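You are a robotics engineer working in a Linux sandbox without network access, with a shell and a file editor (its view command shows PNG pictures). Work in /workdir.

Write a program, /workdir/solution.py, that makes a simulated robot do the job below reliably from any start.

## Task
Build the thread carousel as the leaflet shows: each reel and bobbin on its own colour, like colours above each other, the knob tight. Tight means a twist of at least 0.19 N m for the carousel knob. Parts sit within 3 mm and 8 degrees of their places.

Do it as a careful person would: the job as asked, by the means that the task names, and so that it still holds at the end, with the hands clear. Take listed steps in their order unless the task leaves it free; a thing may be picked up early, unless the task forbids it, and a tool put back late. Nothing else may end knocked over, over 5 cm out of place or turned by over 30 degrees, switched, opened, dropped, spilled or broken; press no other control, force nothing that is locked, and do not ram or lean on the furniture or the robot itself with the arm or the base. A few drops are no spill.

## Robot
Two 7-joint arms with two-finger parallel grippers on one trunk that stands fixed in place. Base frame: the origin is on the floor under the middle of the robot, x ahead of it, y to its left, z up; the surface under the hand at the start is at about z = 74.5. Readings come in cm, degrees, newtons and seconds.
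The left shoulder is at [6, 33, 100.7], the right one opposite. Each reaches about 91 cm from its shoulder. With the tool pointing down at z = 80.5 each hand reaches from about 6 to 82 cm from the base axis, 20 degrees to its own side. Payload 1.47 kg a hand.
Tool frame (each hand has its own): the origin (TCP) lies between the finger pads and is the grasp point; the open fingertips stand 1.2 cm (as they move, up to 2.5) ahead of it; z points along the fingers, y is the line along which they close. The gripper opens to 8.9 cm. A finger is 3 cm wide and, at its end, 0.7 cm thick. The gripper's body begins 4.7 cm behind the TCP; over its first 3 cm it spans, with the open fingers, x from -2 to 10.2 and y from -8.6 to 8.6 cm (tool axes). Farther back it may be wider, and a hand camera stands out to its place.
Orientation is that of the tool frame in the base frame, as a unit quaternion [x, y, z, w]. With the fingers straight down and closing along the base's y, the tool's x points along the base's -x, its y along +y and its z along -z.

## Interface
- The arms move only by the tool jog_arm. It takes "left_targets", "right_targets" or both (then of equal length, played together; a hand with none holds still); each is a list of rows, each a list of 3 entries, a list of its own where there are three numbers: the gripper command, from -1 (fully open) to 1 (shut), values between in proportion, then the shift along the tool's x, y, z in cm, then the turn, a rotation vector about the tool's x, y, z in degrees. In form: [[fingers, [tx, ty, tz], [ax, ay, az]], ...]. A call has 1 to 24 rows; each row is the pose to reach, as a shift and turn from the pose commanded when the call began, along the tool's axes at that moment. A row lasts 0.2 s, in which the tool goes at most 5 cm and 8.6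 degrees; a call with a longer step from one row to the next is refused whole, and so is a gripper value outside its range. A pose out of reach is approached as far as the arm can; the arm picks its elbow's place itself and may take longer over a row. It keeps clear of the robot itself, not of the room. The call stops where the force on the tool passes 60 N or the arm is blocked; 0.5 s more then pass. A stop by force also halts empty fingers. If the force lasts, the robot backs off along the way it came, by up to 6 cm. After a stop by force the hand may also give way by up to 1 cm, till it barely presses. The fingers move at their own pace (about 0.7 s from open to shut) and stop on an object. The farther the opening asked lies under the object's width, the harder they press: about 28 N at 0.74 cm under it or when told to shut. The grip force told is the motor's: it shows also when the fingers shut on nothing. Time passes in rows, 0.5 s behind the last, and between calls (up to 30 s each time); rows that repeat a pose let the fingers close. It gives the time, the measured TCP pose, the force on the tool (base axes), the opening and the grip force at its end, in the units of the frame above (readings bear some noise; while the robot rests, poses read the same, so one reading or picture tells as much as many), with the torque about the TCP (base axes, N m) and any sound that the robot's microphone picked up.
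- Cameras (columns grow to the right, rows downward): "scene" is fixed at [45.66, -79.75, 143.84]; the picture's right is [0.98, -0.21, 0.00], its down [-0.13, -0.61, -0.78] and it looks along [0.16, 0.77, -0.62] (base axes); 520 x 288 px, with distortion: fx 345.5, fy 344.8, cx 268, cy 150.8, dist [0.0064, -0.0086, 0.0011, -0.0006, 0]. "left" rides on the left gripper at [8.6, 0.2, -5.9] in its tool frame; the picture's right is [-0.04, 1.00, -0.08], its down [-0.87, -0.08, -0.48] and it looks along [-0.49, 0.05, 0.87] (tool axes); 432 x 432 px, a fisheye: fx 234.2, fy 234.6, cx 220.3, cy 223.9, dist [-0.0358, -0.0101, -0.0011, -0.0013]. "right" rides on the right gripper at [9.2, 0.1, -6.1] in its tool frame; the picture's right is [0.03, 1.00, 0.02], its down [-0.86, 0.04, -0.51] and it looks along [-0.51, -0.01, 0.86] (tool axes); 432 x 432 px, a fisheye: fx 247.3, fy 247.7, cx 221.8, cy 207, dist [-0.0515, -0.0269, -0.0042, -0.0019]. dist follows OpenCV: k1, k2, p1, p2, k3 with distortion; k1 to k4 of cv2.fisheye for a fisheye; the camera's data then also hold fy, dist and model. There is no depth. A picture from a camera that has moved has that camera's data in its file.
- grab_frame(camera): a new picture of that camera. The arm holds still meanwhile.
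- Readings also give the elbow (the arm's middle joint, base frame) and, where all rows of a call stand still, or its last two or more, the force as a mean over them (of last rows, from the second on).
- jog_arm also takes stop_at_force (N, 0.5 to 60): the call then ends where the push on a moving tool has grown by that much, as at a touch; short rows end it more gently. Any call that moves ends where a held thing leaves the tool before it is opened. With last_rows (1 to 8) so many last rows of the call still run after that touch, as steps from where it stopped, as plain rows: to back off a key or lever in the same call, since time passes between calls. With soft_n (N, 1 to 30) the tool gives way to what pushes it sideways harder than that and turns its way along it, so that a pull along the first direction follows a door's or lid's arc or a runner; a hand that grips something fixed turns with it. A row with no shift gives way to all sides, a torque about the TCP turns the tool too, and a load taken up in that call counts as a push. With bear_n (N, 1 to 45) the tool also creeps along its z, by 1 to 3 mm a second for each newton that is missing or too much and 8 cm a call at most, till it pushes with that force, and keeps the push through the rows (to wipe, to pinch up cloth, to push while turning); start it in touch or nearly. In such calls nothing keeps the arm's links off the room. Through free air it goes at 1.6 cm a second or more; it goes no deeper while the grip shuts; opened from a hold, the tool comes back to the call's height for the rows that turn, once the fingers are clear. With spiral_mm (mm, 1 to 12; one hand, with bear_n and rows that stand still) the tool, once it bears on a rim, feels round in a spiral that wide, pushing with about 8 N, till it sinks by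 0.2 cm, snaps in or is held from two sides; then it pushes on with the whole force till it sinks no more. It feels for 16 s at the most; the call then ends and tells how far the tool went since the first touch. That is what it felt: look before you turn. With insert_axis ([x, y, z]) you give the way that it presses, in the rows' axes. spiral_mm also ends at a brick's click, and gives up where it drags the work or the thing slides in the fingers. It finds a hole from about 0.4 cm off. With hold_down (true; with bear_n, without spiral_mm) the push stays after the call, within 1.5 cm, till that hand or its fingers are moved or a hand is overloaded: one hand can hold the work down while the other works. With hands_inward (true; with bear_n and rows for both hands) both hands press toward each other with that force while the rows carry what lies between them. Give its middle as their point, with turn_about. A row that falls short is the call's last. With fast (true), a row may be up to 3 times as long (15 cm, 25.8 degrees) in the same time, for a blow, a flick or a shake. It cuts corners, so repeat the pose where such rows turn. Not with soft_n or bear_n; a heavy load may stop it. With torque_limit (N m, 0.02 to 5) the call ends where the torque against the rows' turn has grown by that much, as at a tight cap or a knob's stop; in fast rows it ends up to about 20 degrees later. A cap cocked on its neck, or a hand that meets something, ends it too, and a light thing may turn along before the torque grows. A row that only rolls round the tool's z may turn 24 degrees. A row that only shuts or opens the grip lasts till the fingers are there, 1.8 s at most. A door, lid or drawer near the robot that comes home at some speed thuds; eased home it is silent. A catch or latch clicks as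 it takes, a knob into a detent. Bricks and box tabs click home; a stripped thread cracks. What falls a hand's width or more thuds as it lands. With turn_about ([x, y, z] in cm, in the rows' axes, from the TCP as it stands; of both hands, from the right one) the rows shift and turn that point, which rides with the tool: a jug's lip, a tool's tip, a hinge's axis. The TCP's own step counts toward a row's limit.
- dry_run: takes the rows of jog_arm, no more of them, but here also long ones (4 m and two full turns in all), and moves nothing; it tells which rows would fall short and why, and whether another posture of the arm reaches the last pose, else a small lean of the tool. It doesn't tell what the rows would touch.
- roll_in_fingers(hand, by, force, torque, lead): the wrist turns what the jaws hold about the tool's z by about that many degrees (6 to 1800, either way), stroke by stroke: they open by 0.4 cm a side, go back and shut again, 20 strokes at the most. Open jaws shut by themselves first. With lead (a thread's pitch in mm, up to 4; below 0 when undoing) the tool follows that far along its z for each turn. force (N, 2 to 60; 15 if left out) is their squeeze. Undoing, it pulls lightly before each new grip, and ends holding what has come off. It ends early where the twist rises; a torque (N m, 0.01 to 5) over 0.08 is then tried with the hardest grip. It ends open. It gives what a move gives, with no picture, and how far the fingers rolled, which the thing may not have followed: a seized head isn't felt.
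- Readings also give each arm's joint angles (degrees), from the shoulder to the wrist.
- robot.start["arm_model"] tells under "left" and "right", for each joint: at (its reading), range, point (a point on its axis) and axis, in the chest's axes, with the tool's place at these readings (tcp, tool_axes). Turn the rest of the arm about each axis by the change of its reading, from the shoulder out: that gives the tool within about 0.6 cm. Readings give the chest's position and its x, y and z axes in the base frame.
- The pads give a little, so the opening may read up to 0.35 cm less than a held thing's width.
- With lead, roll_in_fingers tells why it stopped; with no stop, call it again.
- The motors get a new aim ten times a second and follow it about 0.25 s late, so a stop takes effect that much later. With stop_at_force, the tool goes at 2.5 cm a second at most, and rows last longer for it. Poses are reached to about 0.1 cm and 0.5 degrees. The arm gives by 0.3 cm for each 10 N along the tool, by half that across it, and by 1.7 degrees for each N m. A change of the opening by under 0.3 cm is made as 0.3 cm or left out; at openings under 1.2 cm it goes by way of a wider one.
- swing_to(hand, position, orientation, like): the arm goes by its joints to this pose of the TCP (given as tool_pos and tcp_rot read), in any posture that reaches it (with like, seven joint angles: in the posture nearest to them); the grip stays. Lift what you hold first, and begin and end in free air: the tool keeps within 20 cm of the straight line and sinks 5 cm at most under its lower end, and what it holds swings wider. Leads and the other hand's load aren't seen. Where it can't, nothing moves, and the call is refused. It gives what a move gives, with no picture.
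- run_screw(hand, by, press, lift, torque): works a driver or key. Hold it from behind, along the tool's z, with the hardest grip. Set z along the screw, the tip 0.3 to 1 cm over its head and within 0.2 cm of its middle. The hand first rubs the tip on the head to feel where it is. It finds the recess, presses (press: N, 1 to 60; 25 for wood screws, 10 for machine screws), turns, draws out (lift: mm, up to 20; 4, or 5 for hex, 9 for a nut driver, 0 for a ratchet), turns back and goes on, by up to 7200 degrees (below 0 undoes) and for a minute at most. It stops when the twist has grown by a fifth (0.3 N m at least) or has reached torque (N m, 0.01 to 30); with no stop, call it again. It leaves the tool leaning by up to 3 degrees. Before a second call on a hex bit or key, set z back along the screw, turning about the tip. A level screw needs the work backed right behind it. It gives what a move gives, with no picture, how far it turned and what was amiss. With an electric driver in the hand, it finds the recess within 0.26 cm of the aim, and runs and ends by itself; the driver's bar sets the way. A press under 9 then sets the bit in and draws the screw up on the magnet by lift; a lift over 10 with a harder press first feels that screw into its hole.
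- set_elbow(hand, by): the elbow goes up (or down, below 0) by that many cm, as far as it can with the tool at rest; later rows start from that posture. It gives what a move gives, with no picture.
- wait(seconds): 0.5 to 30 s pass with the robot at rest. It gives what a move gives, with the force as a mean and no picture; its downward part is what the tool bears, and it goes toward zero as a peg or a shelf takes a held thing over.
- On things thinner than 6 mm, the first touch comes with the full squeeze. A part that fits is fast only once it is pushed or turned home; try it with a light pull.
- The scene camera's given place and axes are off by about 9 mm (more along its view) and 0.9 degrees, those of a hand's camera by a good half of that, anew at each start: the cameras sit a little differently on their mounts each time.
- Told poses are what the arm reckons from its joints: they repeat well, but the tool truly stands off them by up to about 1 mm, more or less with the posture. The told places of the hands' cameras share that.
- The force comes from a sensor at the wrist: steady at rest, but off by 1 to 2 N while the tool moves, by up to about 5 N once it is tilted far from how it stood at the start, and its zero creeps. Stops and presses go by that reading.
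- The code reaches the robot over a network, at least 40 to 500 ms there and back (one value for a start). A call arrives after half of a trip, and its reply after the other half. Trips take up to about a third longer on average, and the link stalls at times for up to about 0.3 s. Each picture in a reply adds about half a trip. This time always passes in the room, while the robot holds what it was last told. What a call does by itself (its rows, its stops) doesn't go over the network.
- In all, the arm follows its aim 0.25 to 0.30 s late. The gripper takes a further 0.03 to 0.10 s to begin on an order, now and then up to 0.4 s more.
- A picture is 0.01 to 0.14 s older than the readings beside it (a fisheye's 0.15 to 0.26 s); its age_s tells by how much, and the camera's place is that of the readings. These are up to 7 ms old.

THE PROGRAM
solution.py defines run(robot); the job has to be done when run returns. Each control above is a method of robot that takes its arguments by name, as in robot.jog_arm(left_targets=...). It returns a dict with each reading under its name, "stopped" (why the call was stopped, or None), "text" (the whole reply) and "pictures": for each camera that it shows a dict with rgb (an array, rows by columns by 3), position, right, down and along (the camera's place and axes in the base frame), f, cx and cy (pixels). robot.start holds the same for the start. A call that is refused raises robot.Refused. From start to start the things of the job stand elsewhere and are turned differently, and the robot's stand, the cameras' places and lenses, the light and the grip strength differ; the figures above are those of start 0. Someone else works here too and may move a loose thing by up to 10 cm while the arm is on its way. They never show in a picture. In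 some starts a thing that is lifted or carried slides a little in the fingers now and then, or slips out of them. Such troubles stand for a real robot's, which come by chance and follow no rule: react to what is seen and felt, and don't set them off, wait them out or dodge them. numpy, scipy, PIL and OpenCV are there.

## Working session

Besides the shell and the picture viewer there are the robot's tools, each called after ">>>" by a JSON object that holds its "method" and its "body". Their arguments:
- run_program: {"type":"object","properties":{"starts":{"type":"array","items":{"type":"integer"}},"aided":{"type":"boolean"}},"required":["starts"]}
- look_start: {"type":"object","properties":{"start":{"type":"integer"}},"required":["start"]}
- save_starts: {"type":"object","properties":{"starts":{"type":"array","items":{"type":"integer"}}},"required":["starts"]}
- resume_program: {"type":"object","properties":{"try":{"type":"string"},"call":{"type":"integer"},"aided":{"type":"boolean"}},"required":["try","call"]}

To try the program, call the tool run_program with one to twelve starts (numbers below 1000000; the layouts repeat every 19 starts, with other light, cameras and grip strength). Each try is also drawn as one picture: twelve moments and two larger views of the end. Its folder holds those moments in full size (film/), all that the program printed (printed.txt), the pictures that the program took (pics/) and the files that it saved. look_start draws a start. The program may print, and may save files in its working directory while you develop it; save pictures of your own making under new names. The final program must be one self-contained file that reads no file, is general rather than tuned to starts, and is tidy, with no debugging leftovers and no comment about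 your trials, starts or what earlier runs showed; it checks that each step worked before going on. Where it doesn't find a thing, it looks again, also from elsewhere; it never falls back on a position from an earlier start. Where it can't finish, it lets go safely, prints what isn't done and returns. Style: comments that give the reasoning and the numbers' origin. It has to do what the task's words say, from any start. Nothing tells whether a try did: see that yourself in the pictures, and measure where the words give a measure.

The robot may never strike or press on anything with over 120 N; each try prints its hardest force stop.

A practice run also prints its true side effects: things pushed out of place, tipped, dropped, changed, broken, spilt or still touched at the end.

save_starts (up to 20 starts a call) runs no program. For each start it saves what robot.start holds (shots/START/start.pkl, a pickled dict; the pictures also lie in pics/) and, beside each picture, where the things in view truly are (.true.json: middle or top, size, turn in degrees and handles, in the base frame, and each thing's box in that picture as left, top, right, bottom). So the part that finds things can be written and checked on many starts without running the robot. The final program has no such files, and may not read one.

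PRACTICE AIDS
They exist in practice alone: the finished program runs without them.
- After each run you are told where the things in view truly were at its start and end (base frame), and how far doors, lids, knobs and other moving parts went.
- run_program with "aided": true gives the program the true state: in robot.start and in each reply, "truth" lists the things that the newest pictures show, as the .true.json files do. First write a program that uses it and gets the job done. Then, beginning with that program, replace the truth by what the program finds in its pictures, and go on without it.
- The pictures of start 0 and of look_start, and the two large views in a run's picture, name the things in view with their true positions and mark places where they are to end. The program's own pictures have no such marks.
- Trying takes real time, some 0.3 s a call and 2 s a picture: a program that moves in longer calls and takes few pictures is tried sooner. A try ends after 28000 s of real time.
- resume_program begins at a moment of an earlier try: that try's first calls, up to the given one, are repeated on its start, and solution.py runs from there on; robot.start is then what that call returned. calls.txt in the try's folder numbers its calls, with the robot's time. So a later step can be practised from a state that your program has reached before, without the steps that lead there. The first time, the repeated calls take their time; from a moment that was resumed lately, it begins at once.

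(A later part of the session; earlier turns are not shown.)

```bash
cd /workdir && sed -n 1,520p solution.py
```

```text
"""Builds the thread carousel: spacer, seven reels, deck, seven bobbins, dish, cushion and knob.

All parts are round, so each is found by fitting its circles to the edges in the hand cameras'
pictures. Each camera is first calibrated on the base. The base is then towed to where both hands
reach it, and every part is looked at before it is taken, in the jaws, and on its seat.
What has been moved or has fallen is looked for again; what lies on its side is stood up first.
"""

from contextlib import suppress
from itertools import product

import numpy as np
import cv2
from scipy.optimize import least_squares, linear_sum_assignment
from scipy.spatial.transform import Rotation

# ---------------------------------------------------------------------------
# Geometry. Lengths are in cm, angles in degrees, all in the base frame.
# ---------------------------------------------------------------------------

UP = np.array([0.0, 0.0, 1.0])
norm = np.linalg.norm


def turn(rotvec):
    return Rotation.from_rotvec(rotvec, degrees=True).as_matrix()


def rotvec_of(matrix):
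    return Rotation.from_matrix(matrix).as_rotvec(degrees=True)


def wrap(angle):
    return (angle + 180.0) % 360.0 - 180.0


def unit(v):
    return v / (norm(v, axis=-1, keepdims=True) + 1e-12)


def level(angle):
    """Level unit vector(s) at the given bearing(s)."""
    a = np.radians(angle)
    return np.stack([np.cos(a), np.sin(a), 0.0 * a], axis=-1)


def bearing(v):
    return float(np.degrees(np.arctan2(v[1], v[0])))


def at_height(p, z):
    return np.array([p[0], p[1], z], float)


def gap(p, q):
    """Level distance."""
    return norm((np.asarray(p) - q)[..., :2], axis=-1)


def swing(a, b):
    """The shortest turn that takes the unit vector a to b."""
    axis = np.cross(a, b)
    return turn(unit(axis) * np.degrees(np.arctan2(norm(axis), a @ b)))


def tool_axes(heading, lean=0.0):
    """Fingers down and jaws level. The camera stands out toward `heading`;
    a positive `lean` raises the camera and moves the wrist the other way."""
    return turn(heading * UP) @ turn([0, -lean, 0]) @ np.diag([1.0, -1.0, -1.0])


def split_axes(axes):
    """A tool orientation as its heading and the tilt (a level rotation vector) on top of it."""
    tilt = swing(-UP, axes[:, 2])
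    return bearing((tilt.T @ axes)[:, 0]), rotvec_of(tilt)


# ---------------------------------------------------------------------------
# The hand's shape, from the robot's description and one hand's pictures of the other
# ---------------------------------------------------------------------------

OPEN = 8.9


def fingertip(opening):
    """How far the fingertips stand ahead of the TCP. They swing on 5.5 cm links,
    which gives the stated 1.2 cm when open and 2.5 cm when nearly shut."""
    return float(np.sqrt(5.5 ** 2 - (opening / 2 - 0.9) ** 2) - 3.0)


def hand_boxes(opening):
    """The hand as boxes [low corner, high corner] in the tool frame."""
    tip, half = fingertip(opening), opening / 2
    boxes = []
    for thick, back, front in ((0.8, tip - 1.7, tip),              # fingertips
                               (1.3, tip - 4.0, tip - 1.7),        # fingers
                               (4.6, -7.0, tip - 4.0)):            # links
        boxes.append([[-1.6, half, back], [1.6, half + thick, front]])
        boxes.append([[-1.6, -half - thick, back], [1.6, -half, front]])
    boxes += [[[-2.6, -5.4, -8.0], [3.6, 5.4, -4.7]],              # palm
              [[-3.6, -5.4, -20.0], [3.9, 5.4, -8.0]],             # body
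              [[-5.8, -1.8, -12.0], [-3.0, 1.8, -8.2]],            # box on its back
              [[3.6, -2.5, -13.0], [11.8, 2.5, -5.8]]]             # camera and its strut
    return np.array(boxes)


def box_distance(points, boxes):
    """Distance of each point (rows) from each box (columns); below 0 inside."""
    out = np.maximum(boxes[:, 0] - points[:, None], points[:, None] - boxes[:, 1])
    return norm(np.maximum(out, 0), axis=2) + np.minimum(out.max(axis=2), 0)


def box_corners(boxes):
    picks = np.array([[i, j, k] for i in (0, 1) for j in (0, 1) for k in (0, 1)])
    return np.stack([boxes[:, picks[:, axis], axis] for axis in range(3)], axis=-1)


# ---------------------------------------------------------------------------
# The kit. Sizes are measured from calibrated pictures and the jaws' readings; all
# parts of one kit share one scale, which is measured on the base.
# ---------------------------------------------------------------------------

# Hue and saturation of the seven colours, with the grey table as white.
COLOURS = {"red": (358, 0.59), "orange": (21, 0.63), "yellow": (46, 0.57), "green": (124, 0.39),
           "blue": (220, 0.54), "purple": (272, 0.42), "black": (0, 0.03)}
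SPOT_ANGLES = np.arange(7) * 360.0 / 7
BOARD = 0.8         # thickness of the two boards that the parts are laid out on
PLATE = {"base": 1.57, "deck": 0.67}
PEG_TOP = {"base": 4.5, "deck": 2.1}
SHOULDER = 11.0     # the post is square up to here and round above
POST_TOP = 15.1


class Shape:
    """A round part, with heights counted from its foot.
    solids: cylinders (from, to, radius); rings: the circles (height, radius) that show as
    edges, the upper rim and the bore first; spots: (radius of their circle, radius of one)."""

    def __init__(self, name, height, width, solids, rings, spots=None):
        self.name, self.height, self.width, self.spots = name, height, width, spots
        self.solids, self.rings = np.array(solids, float), np.array(rings, float)


BASE = Shape("base", POST_TOP, 16.3, [(0, 1.55, 8.1), (1.55, SHOULDER, 0.65), (SHOULDER, POST_TOP, 0.4)],
             [(1.55, 8.05)], (5.6, 1.97))
DECK = Shape("deck", 2.4, 12.4, [(0, 0.62, 6.1), (0.62, 2.32, 1.48)], [(0.62, 6.1), (2.32, 1.49)], (4.4, 1.36))
SPACER = Shape("spacer", 7.5, 2.65, [(0, 7.48, 1.33)], [(7.48, 1.31), (7.48, 0.75), (0.02, 1.33), (0.02, 0.75)])
REEL = Shape("reel", 4.35, 2.97, [(0.32, 4.0, 1.38), (0.02, 0.32, 1.47), (4.0, 4.3, 1.47)],
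             [(4.3, 1.47), (4.31, 0.38), (0.02, 1.47), (0.02, 0.38), (4.0, 1.47), (0.33, 1.38)])
BOBBIN = Shape("bobbin", 1.13, 2.0, [(0, 1.13, 0.99)], [(1.13, 0.99), (1.12, 0.28), (0, 1.0), (0.01, 0.28)])
DISH = Shape("dish", 1.05, 5.19, [(0.02, 0.27, 2.6)], [(0.98, 2.51), (0.37, 0.48), (0.02, 2.6)])
CUSHION = Shape("cushion", 2.2, 4.29, [(0.41, 1.62, 2.14)], [(1.62, 2.14), (1.99, 0.42), (0.41, 2.15)])
KNOB = Shape("knob", 1.8, 2.79, [(0.58, 1.48, 1.36), (0, 0.58, 0.75)],
             [(1.48, 1.37), (1.62, 0.42), (0.58, 1.36), (0, 0.75)])

REVERSIBLE = (SPACER, REEL, BOBBIN)     # their two ends are alike

# The leaflet's order; a part's name is its shape and its colour.
STEPS = [[(SPACER, None)], [(REEL, c) for c in COLOURS], [(DECK, None)], [(BOBBIN, c) for c in COLOURS],
         [(DISH, None)], [(CUSHION, None)], [(KNOB, None)]]
NAMES = [name for step in STEPS for name in step]
# Over the base's foot: where a part's foot ends up, and the top of the pin that it goes on.
SEAT = {SPACER: 1.55, REEL: 1.55, DECK: 9.07, BOBBIN: 9.72, DISH: 11.5, CUSHION: 11.95, KNOB: 13.9}
PIN = {REEL: PEG_TOP["base"], BOBBIN: SEAT[DECK] + PEG_TOP["deck"]}
# Where the hand would meet the post's top or the dish's rim, a part slides the last bit by itself.
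# The knob stops where its thread begins.
SHORT = {SPACER: (1.3,), REEL: (0, 1.0, 1.6), CUSHION: (0.3,), KNOB: (0.5,)}
# How far the fingertips go down a part's side: as deep as its neighbours on the carousel allow.
DEPTH = {SPACER: 1.7, REEL: 1.45, DECK: 1.35, BOBBIN: 0.8, DISH: 0.78, CUSHION: 1.25, KNOB: 1.2}


def title(name):
    return f"{name[1]} {name[0].name}" if name[1] else name[0].name


class Thing:
    """One part: its middle `p`, its axes `R` (z along the bore) and its colour."""

    def __init__(self, shape, scale, p, R=None, colour=None):
        self.shape, self.scale, self.colour = shape, scale, colour
        self.p, self.R = np.array(p, float), np.eye(3) if R is None else R
        self.height, self.radius = scale * shape.height, scale * shape.width / 2
        self.score = 0.0

    def posed(self, p, R=None):
        return Thing(self.shape, self.scale, p, self.R if R is None else R, self.colour)

    @property
    def name(self):
        return self.shape, self.colour

    @property
    def width(self):
        """Between the jaws; the deck is taken by its hub."""
        return 3.09 * self.scale if self.shape is DECK else 2 * self.radius

    def across(self, closing):
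        """Its width for jaws that close along this line: on its sides or on its ends."""
        return self.height if abs(self.axis @ closing) > 0.7 else self.width

    @property
    def axis(self):
        return self.R[:, 2]

    @property
    def tilt(self):
        return float(np.degrees(np.arccos(np.clip(self.axis[2], -1, 1))))

    def along(self, height):
        """The point of the axis at an (unscaled) height over the foot."""
        return self.p + self.axis * (height * self.scale - self.height / 2)

    def spots(self):
        ring = self.shape.spots[0] * self.scale * level(SPOT_ANGLES) @ self.R.T
        return self.along(PLATE[self.shape.name]) + ring

    def cylinders(self):
        """(foot, length, radius) of each solid, pegs included."""
        out = [(self.along(a), (b - a) * self.scale, r * self.scale) for a, b, r in self.shape.solids]
        if self.shape.spots:
            length = (PEG_TOP[self.shape.name] - PLATE[self.shape.name]) * self.scale
            out += [(spot, length, 0.4) for spot in self.spots()]
        return out

    def hides(self, eye, points, grow):
        """Which points this part, grown by `grow`, hides from the eye."""
        hidden = np.zeros(len(points), bool)
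        d = (points - eye) @ self.R
        a = d[:, 0] ** 2 + d[:, 1] ** 2 + 1e-12
        dz = np.where(np.abs(d[:, 2]) < 1e-9, 1e-9, d[:, 2])
        for foot, length, radius in self.cylinders():
            o = (eye - foot) @ self.R
            b = d[:, :2] @ o[:2]
            disc = b * b - a * (o[:2] @ o[:2] - (radius + grow) ** 2)
            root = np.sqrt(np.maximum(disc, 0))
            ends = np.array([(-grow - o[2]) / dz, (length + grow - o[2]) / dz])
            enter = np.maximum((-b - root) / a, ends.min(axis=0))
            leave = np.minimum((-b + root) / a, ends.max(axis=0))
            hidden |= (disc > 0) & (enter < leave) & (enter < 1) & (leave > 0)
        return hidden

    def outline(self, eye):
        """Points and tangents of the edges that can be seen from the eye."""
        circles = [(self.along(h), r * self.scale) for h, r in self.shape.rings]
        if self.shape.spots:
            circles += [(spot, self.shape.spots[1] * self.scale) for spot in self.spots()]
        points, tangents = [], []
        for centre, radius in circles:
            angles = np.linspace(0, 360, int(np.clip(24 * radius, 12, 36)), endpoint=False)
            points.append(centre + radius * level(angles) @ self.R.T)
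            tangents.append(level(angles + 90) @ self.R.T)
        if not self.shape.spots:
            foot, length, radius = self.cylinders()[0]
            o = (eye - foot) @ self.R
            if norm(o[:2]) > 1.5 * radius:
                half = np.degrees(np.arccos(radius / norm(o[:2])))
                steps = np.linspace(0.15, 0.85, max(2, int(2.5 * length)))[:, None] * length * self.axis
                for side in (-half, half):
                    points.append(foot + radius * self.R @ level(bearing(o) + side) + steps)
                    tangents.append(np.tile(self.axis, (len(steps), 1)))
        points, tangents = np.vstack(points), np.vstack(tangents)
        keep = ~self.hides(eye, points, -0.03)
        return points[keep], tangents[keep]

    def surface(self):
        """Points on the part, under 1.5 cm apart, to keep the hand clear of."""
        out, hull = [], [(self.along(0), self.height, self.radius)]
        for foot, length, radius in self.cylinders() if self.shape.spots else hull:
            ring = radius * level(np.linspace(0, 360, int(4 + 8 * radius), endpoint=False)) @ self.R.T
            out += [foot + h * self.axis + ring for h in np.linspace(0, length, 2 + int(length / 1.2))]
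        return np.vstack(out)


class Board:
    """A board that parts are laid out on. The one for the threads has four rows of four pegs:
    two near rows of short ones, two far rows of long ones, and one of those thick."""

    def __init__(self, top, yaw, half):
        self.top, self.R, self.half = top, turn(yaw * UP), np.array(half)
        self.pegs = np.zeros((0, 3))

    def add_pegs(self, scale):
        pegs = grid(6.16 * np.arange(-1.5, 2), 5.88 * np.arange(-1.5, 2), [0.6])
        pegs[8:, 2] = 1.05
        rims = [peg + (0.75 if k == 8 else 0.3) * level(np.arange(0, 360, 45)) for k, peg in enumerate(pegs)]
        self.pegs = self.top + scale * np.vstack(rims + [pegs]) @ self.R.T

    def distance(self, points):
        """Level distance from its outline; 0 inside."""
        return norm(np.maximum(np.abs((points - self.top) @ self.R)[..., :2] - self.half, 0), axis=-1)

# ---------------------------------------------------------------------------
# Pictures
# ---------------------------------------------------------------------------

FIELD_OF_VIEW = np.radians(57)      # the fisheyes' image circle ends at 60 degrees
FLAT_SPAN, FLAT_SIZE = 1.25, 560    # the view from straight above: tan(51 degrees), pixels


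def sample(image, pixels, smooth=cv2.INTER_LINEAR, border=cv2.BORDER_REPLICATE):
    """The image's values at pixel positions of any shape."""
    flat = pixels.reshape(-1, 2).astype(np.float32)
    block = np.pad(flat, ((0, -len(flat) % 256 or 256), (0, 0))).reshape(-1, 256, 2)
    values = cv2.remap(image, block, None, smooth, borderMode=border)
    return values.reshape((-1,) + image.shape[2:])[:len(flat)].reshape(pixels.shape[:-1] + image.shape[2:])


def camera_pose(picture):
    u, _, vt = np.linalg.svd(np.array([picture["right"], picture["down"], picture["along"]], float).T)
    return np.array(picture["position"], float), u @ vt


class Mount:
    """Where a camera is told to sit in its tool frame, and by how much that is off."""

    def __init__(self, picture, tcp, axes):
        eye, R = camera_pose(picture)
        self.eye, self.R = axes.T @ (eye - tcp), axes.T @ R
        self.white = np.full(3, 128.0)      # how the grey table looks to this camera
        self.correct(np.zeros(6))

    def correct(self, error):
        self.error, self.twist = np.array(error), turn(error[3:])


class View:
    """One picture of a hand camera."""

    def __init__(self, picture, mount, opening):
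        self.mount, self.opening = mount, opening
        self.load = None        # what the hand held, which hides a part of the picture
        self.told_eye, self.told_R = camera_pose(picture)
        self.axes = self.told_R @ mount.R.T
        self.tcp = self.told_eye - self.axes @ mount.eye
        self.focal = np.array([picture["f"], picture.get("fy", picture["f"])])
        self.centre = np.array([picture["cx"], picture["cy"]])
        self.dist = np.array(picture["dist"], float)
        self.rgb = cv2.GaussianBlur(np.asarray(picture["rgb"], np.float32), (0, 0), 0.7)
        gx, gy = (cv2.Sobel(self.rgb, cv2.CV_32F, i, 1 - i, scale=0.125) for i in (1, 0))
        tensor = np.dstack([(gx * gx).sum(2), (gx * gy).sum(2), (gy * gy).sum(2)])
        energy = tensor[..., 0] + tensor[..., 2]
        # Most of a picture is plain table, so the median gradient is the grain.
        self.grain = float(np.sqrt(np.median(energy[60:-60, 60:-60]))) + 0.3
        # Scaled by the surrounding contrast, a faint edge counts nearly as much as a strong one.
        self.edges = tensor / (1.6 * cv2.GaussianBlur(energy, (0, 0), 1.8) + 6 * self.grain ** 2)[..., None]

    @property
    def eye(self):
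        return self.told_eye + self.told_R @ self.mount.error[:3]

    @property
    def R(self):
        return self.told_R @ self.mount.twist

    def project(self, points):
        q = (points - self.eye) @ self.R
        r = np.hypot(q[..., 0], q[..., 1]) + 1e-9
        angle = np.minimum(np.arctan2(r, q[..., 2]), 1.2)
        bent = angle * np.polyval(np.r_[self.dist[3::-1], 1.0], angle * angle)
        return q[..., :2] * (bent / r)[..., None] * self.focal + self.centre

    def sees(self, points, margin=0.05):
        """Which points lie in the picture and are not behind the hand."""
        pixels = self.project(points)
        seen = unit(points - self.eye) @ self.R[:, 2] > np.cos(FIELD_OF_VIEW)
        seen &= ((pixels > 3) & (pixels < np.array(self.rgb.shape[1::-1]) - 4)).all(axis=-1)
        start = (self.eye - self.tcp) @ self.axes
        inverse = 1.0 / ((points - self.eye) @ self.axes + 1e-9)
        for low, high in hand_boxes(self.opening)[:8]:
            a, b = (low - margin - start) * inverse, (high + margin - start) * inverse
            enter, leave = np.minimum(a, b).max(axis=-1), np.maximum(a, b).min(axis=-1)
            seen &= ~((enter < leave) & (enter < 1) & (leave > 0))
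        return seen

    def normals(self, points, tangents):
        pixels = self.project(points)
        return pixels, unit(self.project(points + 0.01 * tangents) - pixels)[..., ::-1] * [1, -1]

    def support(self, pixels, normals):
        """About 1 where an edge runs square to the normal, 0 on plain ground, below 0 across it."""
        xx, xy, yy = np.moveaxis(sample(self.edges, pixels), -1, 0)
        nx, ny = normals[..., 0], normals[..., 1]
        return np.clip((xx - yy) * (nx * nx - ny * ny) + 4 * xy * nx * ny, -0.3, 1.0)

    def edge_offsets(self, pixels, normals, reach):
        """How far along each normal the nearest clear edge lies (pixels), and its weight."""
        steps = np.arange(-reach - 1, reach + 1.01, 0.25)
        profile = sample(self.rgb, pixels[:, None] + steps[:, None] * normals[:, None], cv2.INTER_CUBIC)
        slope, steps = norm(profile[:, 6:] - profile[:, :-6], axis=2) / 1.5, steps[4:-4]
        before, here, after = slope[:, :-2], slope[:, 1:-1], slope[:, 2:]
        merit = here * ((here >= before) & (here > after)) * np.exp(-(steps / reach) ** 2)
        best = np.arange(len(pixels)), merit.argmax(axis=1)
        shift = 0.5 * (before - after)[best] / np.minimum((before - 2 * here + after)[best], -1e-6)
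        offsets = steps[best[1]] + 0.25 * np.clip(shift, -1, 1)
        weight = np.clip(2 * self.support(pixels + offsets[:, None] * normals, normals), 0, 1)
        return offsets, weight * (merit[best] > 0)

    def from_above(self):
        """The edges as a camera looking straight down from the same place would show them,
        so that every level circle is a circle: cos and sin of twice their direction, and a mask."""
        t = np.linspace(-FLAT_SPAN, FLAT_SPAN, FLAT_SIZE)
        rays = np.dstack(np.meshgrid(t, t) + (-np.ones((FLAT_SIZE, FLAT_SIZE)),))
        pixels = self.project(self.eye + rays)
        mask = self.sees(self.eye + 30 * rays[2::4, 2::4], 0.5).astype(np.float32)
        mask = cv2.resize(mask, (FLAT_SIZE, FLAT_SIZE))
        xx, xy, yy = np.moveaxis(sample(self.edges, pixels), -1, 0)
        (ub, ua), (vb, va) = np.gradient(pixels[..., 0]), np.gradient(pixels[..., 1])
        aa = xx * ua * ua + 2 * xy * ua * va + yy * va * va
        bb = xx * ub * ub + 2 * xy * ub * vb + yy * vb * vb
        ab = xx * ua * ub + xy * (ua * vb + ub * va) + yy * va * vb
        strength = mask * np.minimum(xx + yy, 1.0) / (aa + bb + 1e-9)
        return np.dstack([(aa - bb) * strength, 2 * ab * strength, mask]).astype(np.float32)


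def visible_outline(thing, view, others):
    points, tangents = thing.outline(view.eye)
    keep = view.sees(points)
    sight = unit(thing.p - view.eye)
    for other in [*others, view.load] if view.load else others:
        reach = sum(np.hypot(t.radius, t.height / 2) for t in (thing, other))
        if norm(np.cross(other.p - view.eye, sight)) < reach:
            keep &= ~other.hides(view.eye, points, 0.08)
    return points[keep], tangents[keep], len(points)


def match(thing, views, others=(), shifts=np.zeros((1, 3))):
    """How well the pictures' edges bear out the thing (0 to 1), for each shift of it."""
    total, count, whole = np.zeros(len(shifts)), 0, 1
    for view in views:
        points, tangents, whole = visible_outline(thing, view, others)
        if len(points):
            normals = view.normals(points, tangents)[1]
            total += view.support(view.project(points + shifts[:, None]), normals).sum(axis=1)
            count += len(points)
    # A thing that is all but hidden earns no trust from the few points that show.
    return total / max(count, (0.3 if len(views) < 3 else 1.2) * whole)


def grid(*ranges):
    return np.stack(np.meshgrid(*ranges, indexing="ij"), axis=-1).reshape(-1, len(ranges)).astype(float)


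def span(half, step):
    return np.arange(-round(half / step), round(half / step) + 1) * step


def best_shift(thing, views, others, shifts):
    scores = match(thing, views, others, shifts)
    out = thing.posed(thing.p + shifts[scores.argmax()])
    out.score = scores.max()
    return out


def fit(thing, views, others=(), slack=(0.5, 0.5, 0.5, 0.01, 0.01, 0.01), frame=np.eye(3),
        reaches=(3, 2, 1.5, 1.5), prior=None):
    """Pull the thing's outline onto the pictures' edges. `slack` tells how far it is expected
    to be from `prior` (or from where it starts): cm along, then degrees about, the frame's axes."""
    prior = prior or thing
    stiffness = np.diag(1.0 / np.square(slack))
    for reach in reaches:
        away = np.r_[(thing.p - prior.p) @ frame, rotvec_of(thing.R @ prior.R.T) @ frame]
        lhs, rhs = stiffness.copy(), -stiffness @ away
        for view in views:
            points, tangents, _ = visible_outline(thing, view, others)
            if len(points) < 4:
                continue
            pixels, normals = view.normals(points, tangents)
            offsets, weight = view.edge_offsets(pixels, normals, reach)
            slope = np.stack([((view.project(points + 0.01 * e) - pixels) * normals).sum(axis=1) / 0.01
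                              for e in np.eye(3)], axis=1)
            rows = np.hstack([slope @ frame, np.radians(np.cross(points - thing.p, slope)) @ frame])
            # Edges are good to 0.2 pixels, but neighbours err alike: count each as 0.6.
            weight = weight / (1 + (offsets / (0.4 * reach)) ** 2) / 0.6 ** 2
            lhs += rows.T @ (rows * weight[:, None])
            rhs += rows.T @ (offsets * weight)
        step = np.linalg.solve(lhs, rhs)
        thing = thing.posed(thing.p + frame @ step[:3], turn(frame @ step[3:]) @ thing.R)
    thing.score = match(thing, views, others)[0]
    return thing


class Sweep:
    """Lays several pictures over each other on level planes. Only edges that truly lie
    at a plane's height fall together there."""

    CELL = 0.1

    def __init__(self, views, low, high):
        self.views = views
        self.flats = [view.from_above() for view in views]
        self.low = np.array(low[:2], float)
        self.size = tuple(int(n) for n in (np.array(high[:2]) - self.low) / self.CELL)

    def cells(self):
        x, y = np.meshgrid(*(self.low[i] + self.CELL * np.arange(self.size[i]) for i in (0, 1)))
        return np.dstack([x, y, 0 * x])

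    def beside(self, things, margin):
        """Which cells none of the things covers."""
        cells = self.cells()
        return np.all([gap(cells, thing.p) > thing.radius + margin for thing in things], axis=0)

    def plane(self, z):
        total = np.zeros(self.size[::-1] + (3,), np.float32)
        for view, flat in zip(self.views, self.flats):
            zoom = (FLAT_SIZE - 1) / (2 * FLAT_SPAN) / max(view.eye[2] - z, 1.0)
            corner = (self.low - view.eye[:2]) * zoom + (FLAT_SIZE - 1) / 2
            total += cv2.warpAffine(flat, np.c_[np.eye(2) * zoom * self.CELL, corner], self.size,
                                    flags=cv2.INTER_LINEAR | cv2.WARP_INVERSE_MAP)
        return total[..., :2] / np.maximum(total[..., 2:], min(2, len(self.views)))

    def respond(self, plane, points, normals):
        """For each cell, how well the plane shows an outline (points, normals' bearings) round it."""
        half = int(np.abs(points).max() / self.CELL) + 3
        kernel = np.zeros((2 * half + 1, 2 * half + 1, 2), np.float32)
        cells = np.round(points[:, :2] / self.CELL).astype(int) + half
        np.add.at(kernel, (cells[:, 1], cells[:, 0]), level(2 * normals)[:, :2] / len(points))
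        return sum(cv2.filter2D(plane[..., i], -1, kernel[..., i], borderType=cv2.BORDER_CONSTANT) for i in (0, 1))

    def circles(self, plane, radius):
```

```bash
cd /workdir && sed -n 521,960p solution.py
```

```text
        angles = np.arange(0.0, 360.0, 2.0)
        return self.respond(plane, radius * level(angles), angles)

    def peaks(self, response, least, apart, most):
        """The strongest local maxima, as (value, xy)."""
        window = np.ones((2 * int(apart / self.CELL) + 1,) * 2, np.uint8)
        rows, cols = np.nonzero((response >= cv2.dilate(response, window)) & (response > least))
        order = np.argsort(-response[rows, cols])[:most]
        return [(response[r, c], self.low + self.CELL * np.array([c, r])) for r, c in zip(rows[order], cols[order])]

    def value(self, response, xy):
        return sample(response, (xy - self.low) / self.CELL)


def find_plate(shape, scale, sweep, heights, tolerance):
    """The base or the deck, known by its ring of seven spots, whose size may be off by `tolerance`.
    Each pair of round spots, taken as neighbours or next but one, proposes a ring."""
    ring, radius = (scale * r for r in shape.spots)
    best, found = 0.2, None
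    for z in heights:
        plane = sweep.plane(z)
        response = np.max([sweep.circles(plane, radius * (1 + k)) for k in span(tolerance, 0.04)], axis=0)
        spots = [xy for _, xy in sweep.peaks(response, 0.2, radius, 25)]
        response = cv2.dilate(response, np.ones((3, 3), np.uint8))
        for a, b, steps in ((a, b, steps) for a in spots for b in spots for steps in (1, 2)):
            half = np.pi * steps / 7
            size = norm(b - a) / 2 / np.sin(half)
            if abs(size / ring - 1) < tolerance:
                centre = (a + b) / 2 + (b - a)[::-1] * [-1, 1] / 2 / np.tan(half)
                yaw = bearing(a - centre)
                score = sweep.value(response, centre + size * level(yaw + SPOT_ANGLES)[:, :2]).mean()
                if score > best:
                    best, found = score, (at_height(centre, z), yaw, size)
    if found is None:
        return None
    centre, yaw, size = found
    if len(sweep.views) == 1:       # one picture tells the distance by the size alone
        centre = sweep.views[0].eye + (centre - sweep.views[0].eye) * ring / size
    plate = Thing(shape, scale, centre, turn(yaw * UP))
    plate = plate.posed(2 * centre - plate.along(PLATE[shape.name]))
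    return fit(plate, sweep.views, slack=(1, 1, 2, 5, 5, 5), reaches=(4, 3, 3, 2, 1.5, 1.5))


def spot_pixels(plate, view):
    """Where the middle of each spot shows in the picture, and how much of its rim vouches for that."""
    angles = np.arange(0.0, 360.0, 8.0)
    found = []
    for spot in plate.spots():
        points = spot + plate.shape.spots[1] * plate.scale * level(angles) @ plate.R.T
        pixels, normals = view.normals(points, level(angles + 90) @ plate.R.T)
        offsets, weight = view.edge_offsets(pixels, normals, 2)
        weight = weight * (view.sees(points) & ~plate.hides(view.eye, points + 0.3 * UP, 0.15))
        # The rim may also swell, so that blur doesn't shift the middle of a half-hidden spot.
        rows, shift = np.c_[normals, np.ones(len(angles))], np.zeros(3)
        for _ in range(4):
            w = weight / (1 + ((offsets - rows @ shift) / 0.3) ** 2)
            shift = np.linalg.solve(rows.T @ (rows * w[:, None]) + 0.1 * np.eye(3), rows.T @ (w * offsets))
        found.append(np.r_[view.project(spot) + shift[:2], w.mean()])
    return np.array(found)


def calibrate(views, plates):
    """Find the camera's error on its mount from several views of the base, each with the base as
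    that view alone shows it. Gives the base, with the kit's scale, and each view's misfit in cm."""
    mount, yaw = views[0].mount, bearing(plates[-1].R[:, 0])
    seen = [np.roll(spot_pixels(plate, view), round(wrap(bearing(plate.R[:, 0]) - yaw) * 7 / 360), axis=0)
            for view, plate in zip(views, plates)]

    def misfit(x):
        # The mount is off by about 0.5 cm and 0.5 degrees, each told pose by a few tenths of a mm.
        mount.correct(x[:6])
        spots = x[6:9] + BASE.spots[0] * x[10] * level(x[9] + SPOT_ANGLES)
        pixels = [(view.project(spots + wobble) - s[:, :2]) * s[:, 2:] / 0.08
                  for view, s, wobble in zip(views, seen, x[11:].reshape(-1, 3))]
        return np.r_[x[:6] / 0.7, np.ravel(pixels), x[11:] / 0.03]

    start = np.r_[mount.error, plates[-1].along(PLATE["base"]), yaw, 1.0, np.zeros(3 * len(views))]
    x = least_squares(misfit, start, loss="soft_l1", f_scale=2.0, x_scale="jac", max_nfev=80).x
    mount.correct(x[:6])
    mount.white = np.median([view.rgb[60:300:4, 60:-60:4] for view in views], axis=(0, 1, 2))
    base = Thing(BASE, x[10], x[6:9], turn(x[9] * UP))
    return base.posed(2 * x[6:9] - base.along(PLATE["base"])), norm(x[11:].reshape(-1, 3), axis=1)


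# ---------------------------------------------------------------------------
# Finding the parts
# ---------------------------------------------------------------------------

def chroma(rgb):
    """Hue and saturation as a point of the colour wheel."""
    hsv = cv2.cvtColor(np.asarray(rgb, np.float32).reshape(-1, 1, 3), cv2.COLOR_RGB2HSV).reshape(np.shape(rgb))
    return hsv[..., 1:2] * level(hsv[..., 0])[..., :2]


def tint(points, normals, views, others):
    """The colour of a patch of surface, from the half of the views with the least glare."""
    seen = []
    for view in views:
        keep = view.sees(points) & ((unit(view.eye - points) * normals).sum(axis=1) > 0.25)
        for other in others:
            keep &= ~other.hides(view.eye, points + 0.2 * normals, 0.12)
        if keep.sum() >= 5:
            seen.append(np.median(sample(view.rgb, view.project(points[keep])), axis=0) / view.mount.white)
    return chroma(np.mean(sorted(seen, key=min)[:(len(seen) + 1) // 2], axis=0)) if seen else None


def thread_tint(thing, views, others):
    """A reel shows its colour on its side, a bobbin all over."""
    around = level(np.arange(0.0, 360.0, 20.0)) @ thing.R.T
    if thing.shape is REEL:
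        patches = [(thing.along(h) + 0.92 * thing.radius * around, around) for h in (1.2, 2.2, 3.2)]
    else:
        patches = [(thing.p + side * thing.height / 2 * thing.axis + 0.66 * thing.radius * around,
                    side * thing.axis + 0 * around) for side in (-1, 1)]
        patches.append((thing.p + 0.9 * thing.radius * around, around))
    return tint(*(np.vstack(part) for part in zip(*patches)), views, others)


def unlike(colour, seen):
    """Distance on the colour wheel; neighbouring colours lie 0.25 apart."""
    hue, saturation = COLOURS[colour]
    return 0.3 if seen is None else norm(seen - saturation * level(hue)[:2])


def spot_tints(plate, views, others=()):
    """Taken near each spot's rim, which shows even when a reel or bobbin sits on it."""
    around = 0.84 * plate.shape.spots[1] * plate.scale * level(np.arange(0.0, 360.0, 12.0)) @ plate.R.T
    return [tint(spot + around, plate.axis + 0 * around, views, [plate, *others]) for spot in plate.spots()]


def spot_colours(plate, views):
    """The colours of a plate's seven spots, in the order of its spots()."""
    cost = [[unlike(colour, seen) ** 2 for colour in COLOURS] for seen in spot_tints(plate, views)]
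    return [list(COLOURS)[k] for k in linear_sum_assignment(cost)[1]]


def count_from(colours, plate, views, others=()):
    """The same plate, its axes turned by whole spots so that its spots() have these colours."""
    seen = spot_tints(plate, views, others)
    first = np.argmin([sum(unlike(colour, seen[(i + k) % 7]) for i, colour in enumerate(colours)) for k in range(7)])
    out = plate.posed(plate.p, plate.R @ turn(SPOT_ANGLES[first] * UP))
    out.score = plate.score
    return out


def track(thing, views, others, leeway=0.6):
    """A thing that should be within `leeway` of where it was, as these pictures show it."""
    shifts = grid(span(leeway, 0.1), span(leeway, 0.1), [0])
    tilt, rise = (0.01, 0.001) if thing.tilt < 3 else (4, 0.03)
    spin = 3 if thing.shape.spots or thing.tilt > 3 else 0.01
    return fit(best_shift(thing, views, others, shifts), views, others, slack=(0.3, 0.3, rise, tilt, tilt, spin))


def refind_plate(plate, views, others):
    """A plate of known height and size that has been moved: first its rim, then its spots."""
    sweep = Sweep(views, plate.p - 24, plate.p + 24)
    height, radius = plate.shape.rings[0]
    response = sweep.circles(cv2.GaussianBlur(sweep.plane(plate.along(height)[2]), (0, 0), 1.0), radius * plate.scale)
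    shifts = grid(span(0.2, 0.1), span(0.2, 0.1), [0])
    guesses = [best_shift(plate.posed(at_height(xy, plate.p[2]), turn(yaw * UP)), views, others, shifts)
               for _, xy in sweep.peaks(response, 0.0, 1.0, 4) for yaw in np.arange(0, 360 / 7, 1.5)]
    return track(max(guesses + [plate.posed(plate.p)], key=lambda t: t.score), views, others, 0.2)


def try_leaning(thing, views, others):
    """A part that seems to stand may lean on a board's edge or on a peg. Gives the better reading."""
    top = thing.along(thing.shape.height)
    guesses = []
    for angle in (12, 24):
        for way in range(0, 360, 30):
            lean = turn(angle * level(way))
            guesses.append(best_shift(thing.posed(top + lean @ (thing.p - top), lean), views, others,
                                      grid(span(0.15, 0.15), span(0.15, 0.15), span(0.5, 0.25))))
    leaning = fit(max(guesses, key=lambda t: t.score), views, others, slack=(0.4, 0.4, 0.4, 10, 10, 0.01))
    return leaning if 9 < leaning.tilt < 29 and leaning.score > thing.score + 0.08 else thing


def resting_places(sweep, table, known, fallen):
    """The levels that parts may rest on, each with its free cells and the score that a find there needs: the
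    table, a board and, for a part that has fallen, the base and the deck, which are full of round edges."""
    places = [(floor, sweep.beside(known, 0.3), 0.2) for floor in (table, table + BOARD)]
    for plate in known:
        if fallen and plate.shape.spots:
            floor = plate.along(PLATE[plate.shape.name])[2]
            upon = [thing for thing in known if not thing.shape.spots and floor < thing.p[2] < floor + 5]
            free = sweep.beside(upon, 0.3) & ~sweep.beside([plate], 0.0) & (gap(sweep.cells(), plate.p) > 2)
            places.append((floor, free, 0.55))
    return places


def proposals(shape, scale, sweep, places, known, lying, count):
    """Where parts of a shape may stand, or lie."""
    radius, height = scale * shape.width / 2, scale * shape.height
    guesses = []
    for floor, free, least in places:
        if lying:
            plane, t = sweep.plane(floor + radius), np.linspace(-0.9, 0.9, 30)
            half = scale * np.ptp(shape.rings[shape.rings[:, 1] > 0.45 * shape.width, 0]) / 2
            box = np.vstack([grid(t * half, [-radius, radius], [0]), grid([-half, half], t[::2] * radius, [0])])
            normals = np.r_[np.full(60, 90.0), np.zeros(30)]
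            ways = np.arange(0.0, 180.0, 10.0)
            responses = np.array([sweep.respond(plane, box @ turn(way * UP).T, normals + way) for way in ways])
            for _, xy in sweep.peaks(responses.max(axis=0) * free, 0.15, 0.6, count):
                way = ways[np.argmax([sweep.value(response, xy) for response in responses])]
                guesses += [(at_height(xy, floor + radius), swing(UP, end * level(way)), least)
                            for end in ((1,) if shape in REVERSIBLE else (1, -1))]
        else:
            response = np.mean([sweep.circles(sweep.plane(floor + h), r) for h, r in scale * shape.rings[:2]], axis=0)
            guesses += [(at_height(xy, floor + height / 2), None, least)
                        for _, xy in sweep.peaks(response * free, 0.15, 0.8, count)]
    found = []
    for p, R, least in guesses:
        thing = best_shift(Thing(shape, scale, p, R), sweep.views, known, grid(*[span(0.3, 0.15)] * 3))
        if thing.score > 0.2:
            thing = fit(thing, sweep.views, known, slack=(0.3, 0.3, 0.3) + ((6, 6, 8) if lying else (0.01,) * 3))
            if not lying and 0.25 < thing.score < 0.7:
                thing = try_leaning(thing, sweep.views, known)
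        if thing.score > least:
            found.append(thing)
    return found


def name_parts(wanted, things, views, known):
    """Share the wanted names out among these things: by colour, and to the clearer of two."""
    found = {}
    for shape in dict.fromkeys(shape for shape, _ in wanted):
        names = [name for name in wanted if name[0] is shape]
        alike = [thing for thing in things if thing.shape is shape]
        off = np.zeros((len(alike), len(names)))
        for i, thing in enumerate(alike):
            if names[0][1]:
                seen = thread_tint(thing, views, [t for t in known + things if t is not thing])
                off[i] = [unlike(colour, seen) for _, colour in names]
        doubt = np.array([1 - thing.score for thing in alike])[:, None]
        for i, k in zip(*linear_sum_assignment(off ** 2 + 0.1 * doubt)):
            if off[i, k] < 0.35:
                alike[i].colour = names[k][1]
                found[names[k]] = alike[i]
    return found


def find_parts(wanted, scale, sweep, places, known):
    """Look for the wanted (shape, colour) pairs in the sweep. The clearest part is taken first,
    and what it covers or hides no longer counts for or against the others."""
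    found, taken, pool = {}, [], []
    # Real parts score 0.45 to 0.9, chance patterns up to 0.35.
    for lying, least in ((False, 0.55), (True, 0.38)):
        missing = [name[0] for name in wanted if name not in found]
        for shape in dict.fromkeys(missing):
            pool += proposals(shape, scale, sweep, places, known + taken, lying, missing.count(shape) + 3)
        while pool:
            best = max(pool, key=lambda t: (t.score > least, t.score - 0.05 * (t.tilt > 40)))
            if best.score <= least:
                break
            taken.append(best)
            pool = [t for t in pool if gap(t.p, best.p) > 0.8 * (t.radius + best.radius)]
            for thing in pool:
                if gap(thing.p, best.p) < 10:
                    thing.score = match(thing, sweep.views, known + taken)[0]
        found = name_parts(wanted, taken, sweep.views, known)
    return found


def find_board(sweep, z, known):
    """A rectangle of 17 to 28 cm a side at a board's height: for each turn of it, the two pairs
    of straight edges that lie evenly about one middle."""
    plane = cv2.GaussianBlur(sweep.plane(z) * sweep.beside(known, 0.7)[..., None], (0, 0), 1.5)
    steps, middle = span(32, 0.2), sweep.cells().mean(axis=(0, 1))
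    square = grid(steps, steps, [0]).reshape(len(steps), -1, 3)
    halves = np.arange(43, 71)
    best, found = 0.2, None
    for yaw in np.arange(-45.0, 45.0, 1.5):
        cells = middle + square @ turn(yaw * UP).T
        edges = sample(plane, (cells[..., :2] - sweep.low) / sweep.CELL, border=cv2.BORDER_CONSTANT)
        across = edges @ level(2 * yaw)[:2]
        lines = cv2.blur(across, (85, 1)), cv2.blur(-across, (1, 85))
        pairs = [np.array([np.roll(line, h, axis) + np.roll(line, -h, axis) for h in halves], np.float32)
                 for axis, line in enumerate(np.sqrt(np.maximum(lines, 0)))]
        score = ((pairs[0].max(axis=0) + pairs[1].max(axis=0)) / 4) ** 2
        i, k = np.unravel_index(score.argmax(), score.shape)
        if score[i, k] > best:
            best = score[i, k]
            found = Board(at_height(cells[i, k], z), yaw, [0.2 * halves[pair[:, i, k].argmax()] for pair in pairs])
    return found


def bare_table(cells, views):
    """Which cells most views show as plain grey table; the floor beyond its edge is brown or dark."""
    votes, count = np.zeros(cells.shape[:-1]), np.zeros(cells.shape[:-1])
    for view in views:
        seen = view.sees(cells, 0.6)
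        rgb = sample(view.rgb, view.project(cells)) / view.mount.white
        votes += seen & (norm(chroma(rgb), axis=-1) < 0.2) & (rgb.max(axis=-1) > 0.3)
        count += seen
    return votes > 0.6 * np.maximum(count, 1)

# ---------------------------------------------------------------------------
# The arms
# ---------------------------------------------------------------------------

class Trouble(Exception):
    """A step did not work out."""


class Arm:
    # From the arm model: the wrist lies 24.7 cm behind the TCP and 7.6 cm off the tool's
    # axis, and at most 64.9 cm from the shoulder.
    WRIST_BACK, WRIST_OFF, STRETCH = 24.7, 7.6, 64.0

    def __init__(self, robot, side, state):
        self.robot, self.side, self.state = robot, side, state
        self.sign = 1 if side == "left" else -1
        self.shoulder = np.array(robot.start["chest position"], float) + [6.0, 33.0 * self.sign, 0.0]
        self.mount = Mount(robot.start["pictures"][side], self.tcp, self.axes)
        self.asked_opening = self.opening
        self.held = None        # the part between the jaws, in the tool frame
        self.parked = False
        self.cramped = False    # a move fell short

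    def read(self, name):
        return np.array(self.state[f"{self.side}_{name}"], float)

    @property
    def tcp(self):
        return self.read("tool_pos")

    @property
    def axes(self):
        return Rotation.from_quat(self.read("tcp_rot")).as_matrix()

    @property
    def opening(self):
        return float(self.read("opening"))

    @property
    def load(self):
        """The held part, in the base frame."""
        return self.held.posed(self.tcp + self.axes @ self.held.p, self.axes @ self.held.R)

    @load.setter
    def load(self, part):
        self.held = part.posed((part.p - self.tcp) @ self.axes, self.axes.T @ part.R)

    @property
    def held_width(self):
        return self.held.across([0, 1, 0])

    @property
    def holds(self):
        """The jaws are told to shut well under the part's width, so without it they do."""
        return self.held is not None and self.opening > self.held_width - 0.7

    def is_near(self, p, axes, distance, angle):
        return norm(p - self.tcp) < distance and norm(rotvec_of(axes @ self.axes.T)) < angle

    def outward(self, p):
        return bearing(p - self.shoulder)

    def wrist(self, p, axes):
        back = p - self.WRIST_BACK * axes[:, 2]
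        home = self.shoulder - back
        return back + self.WRIST_OFF * unit(home - axes[:, 2] * (home @ axes[:, 2]))

    def reaches(self, p, axes):
        return 22.0 < norm(self.wrist(p, axes) - self.shoulder) < self.STRETCH

    def within_reach(self, p, axes):
        """The nearest point toward the shoulder, at the same height, that the arm reaches."""
        while norm(self.wrist(p, axes) - self.shoulder) > self.STRETCH and gap(p, self.shoulder) > 30:
            p = p - 0.25 * level(self.outward(p))
        return p

    def roll(self, p, axes):
        """About what the last joint reads there: 0 with the camera pointing away from the shoulder."""
        return wrap(split_axes(axes)[0] - self.outward(p - self.WRIST_BACK * axes[:, 2]))

    def plain_posture(self, p, axes):
        """Joint angles with the elbow up and in line with the hand, which leave each joint the most room."""
        return np.array([-self.sign * self.outward(p), 0, 0, 110, 0, 70, self.sign * self.roll(p, axes)])

    @property
    def tangled(self):
        """Left to itself, the arm winds its twisting joints up against each other."""
        twists = (self.read("joint angles") - self.plain_posture(self.tcp, self.axes))[[0, 2, 4]]
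        return np.abs(twists).max() > 100

    def line(self, start, end, step=4.0, unwind=False):
        """Rows from one pose to another. With `unwind`, the turn from the present pose goes
        the way round that the last joint's range (175 degrees either way) allows."""
        (p0, axes0), (p1, axes1) = start, end
        (heading0, tilt0), (heading1, tilt1) = split_axes(axes0), split_axes(axes1)
        spin = wrap(heading1 - heading0)
        if unwind:
            joint = self.sign * self.read("joint angles")[6]
            roll = joint + wrap(self.roll(p0, axes0) - joint)
            spin += 360 * round((self.roll(p1, axes1) - roll - spin) / 360)
        # A row may go 5 cm and turn 8.6 degrees.
        count = int(np.ceil(max(norm(p1 - p0) / step, np.hypot(spin, norm(tilt1 - tilt0)) / 8.2, 1)))
        while True:
            rows = [(p0 + t * (p1 - p0), turn(tilt0 + t * (tilt1 - tilt0)) @ tool_axes(heading0 + t * spin))
                    for t in np.arange(count + 1) / count]
            if all(norm(rotvec_of(a[1].T @ b[1])) < 8.3 for a, b in zip(rows, rows[1:])):
                return rows[1:]
            count += 1

    def call(self, control, **arguments):
        """Run one control; tells why it was stopped, if it was."""
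        try:
            reply = getattr(self.robot, control)(**arguments)
        except self.robot.Refused as refusal:
            raise Trouble(f"{control} was refused: {refusal}")
        self.state.update(reply)
        return reply.get("stopped")

    def play(self, poses, **options):
        """Go through the poses, 24 to a call. Rows count from the measured pose, so each
        call also makes up for what the last one fell short."""
        grip = float(np.clip(1 - 2 * self.asked_opening / OPEN, -1, 1))
        for first in range(0, len(poses), 24):
            p0, axes0 = self.tcp, self.axes
            rows = [[grip, (axes0.T @ (p - p0)).tolist(), rotvec_of(axes0.T @ axes).tolist()]
                    for p, axes in poses[first:first + 24]]
            rows[0][2] = (np.array(rows[0][2]) * min(1.0, 8.5 / (norm(rows[0][2]) + 1e-9))).tolist()
            stopped = self.call("jog_arm", **{f"{self.side}_targets": rows}, **options)
            if stopped:
                return stopped
            p, axes = poses[first:first + 24][-1]
            short = norm(p - self.tcp) + norm(rotvec_of(axes @ self.axes.T)) / 5
            if "out of reach" in self.state["text"] and short > 0.4:
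                self.cramped = True
                return "the arm does not reach"
        return None

    def move(self, p, axes=None, step=4.0, settle=1, **options):
        poses = self.line((self.tcp, self.axes), (p, self.axes if axes is None else axes), step)
        return self.play(poses + poses[-1:] * settle, **options)

    def lower(self, p, axes=None, slowly=1.2, force=4.0):
        """Go straight down to a pose, or until something is touched. A stop comes 0.25 s late and the
        arm gives 0.3 cm for 10 N, so at the 1 cm/s of the last bit a touch stays under 15 N."""
```

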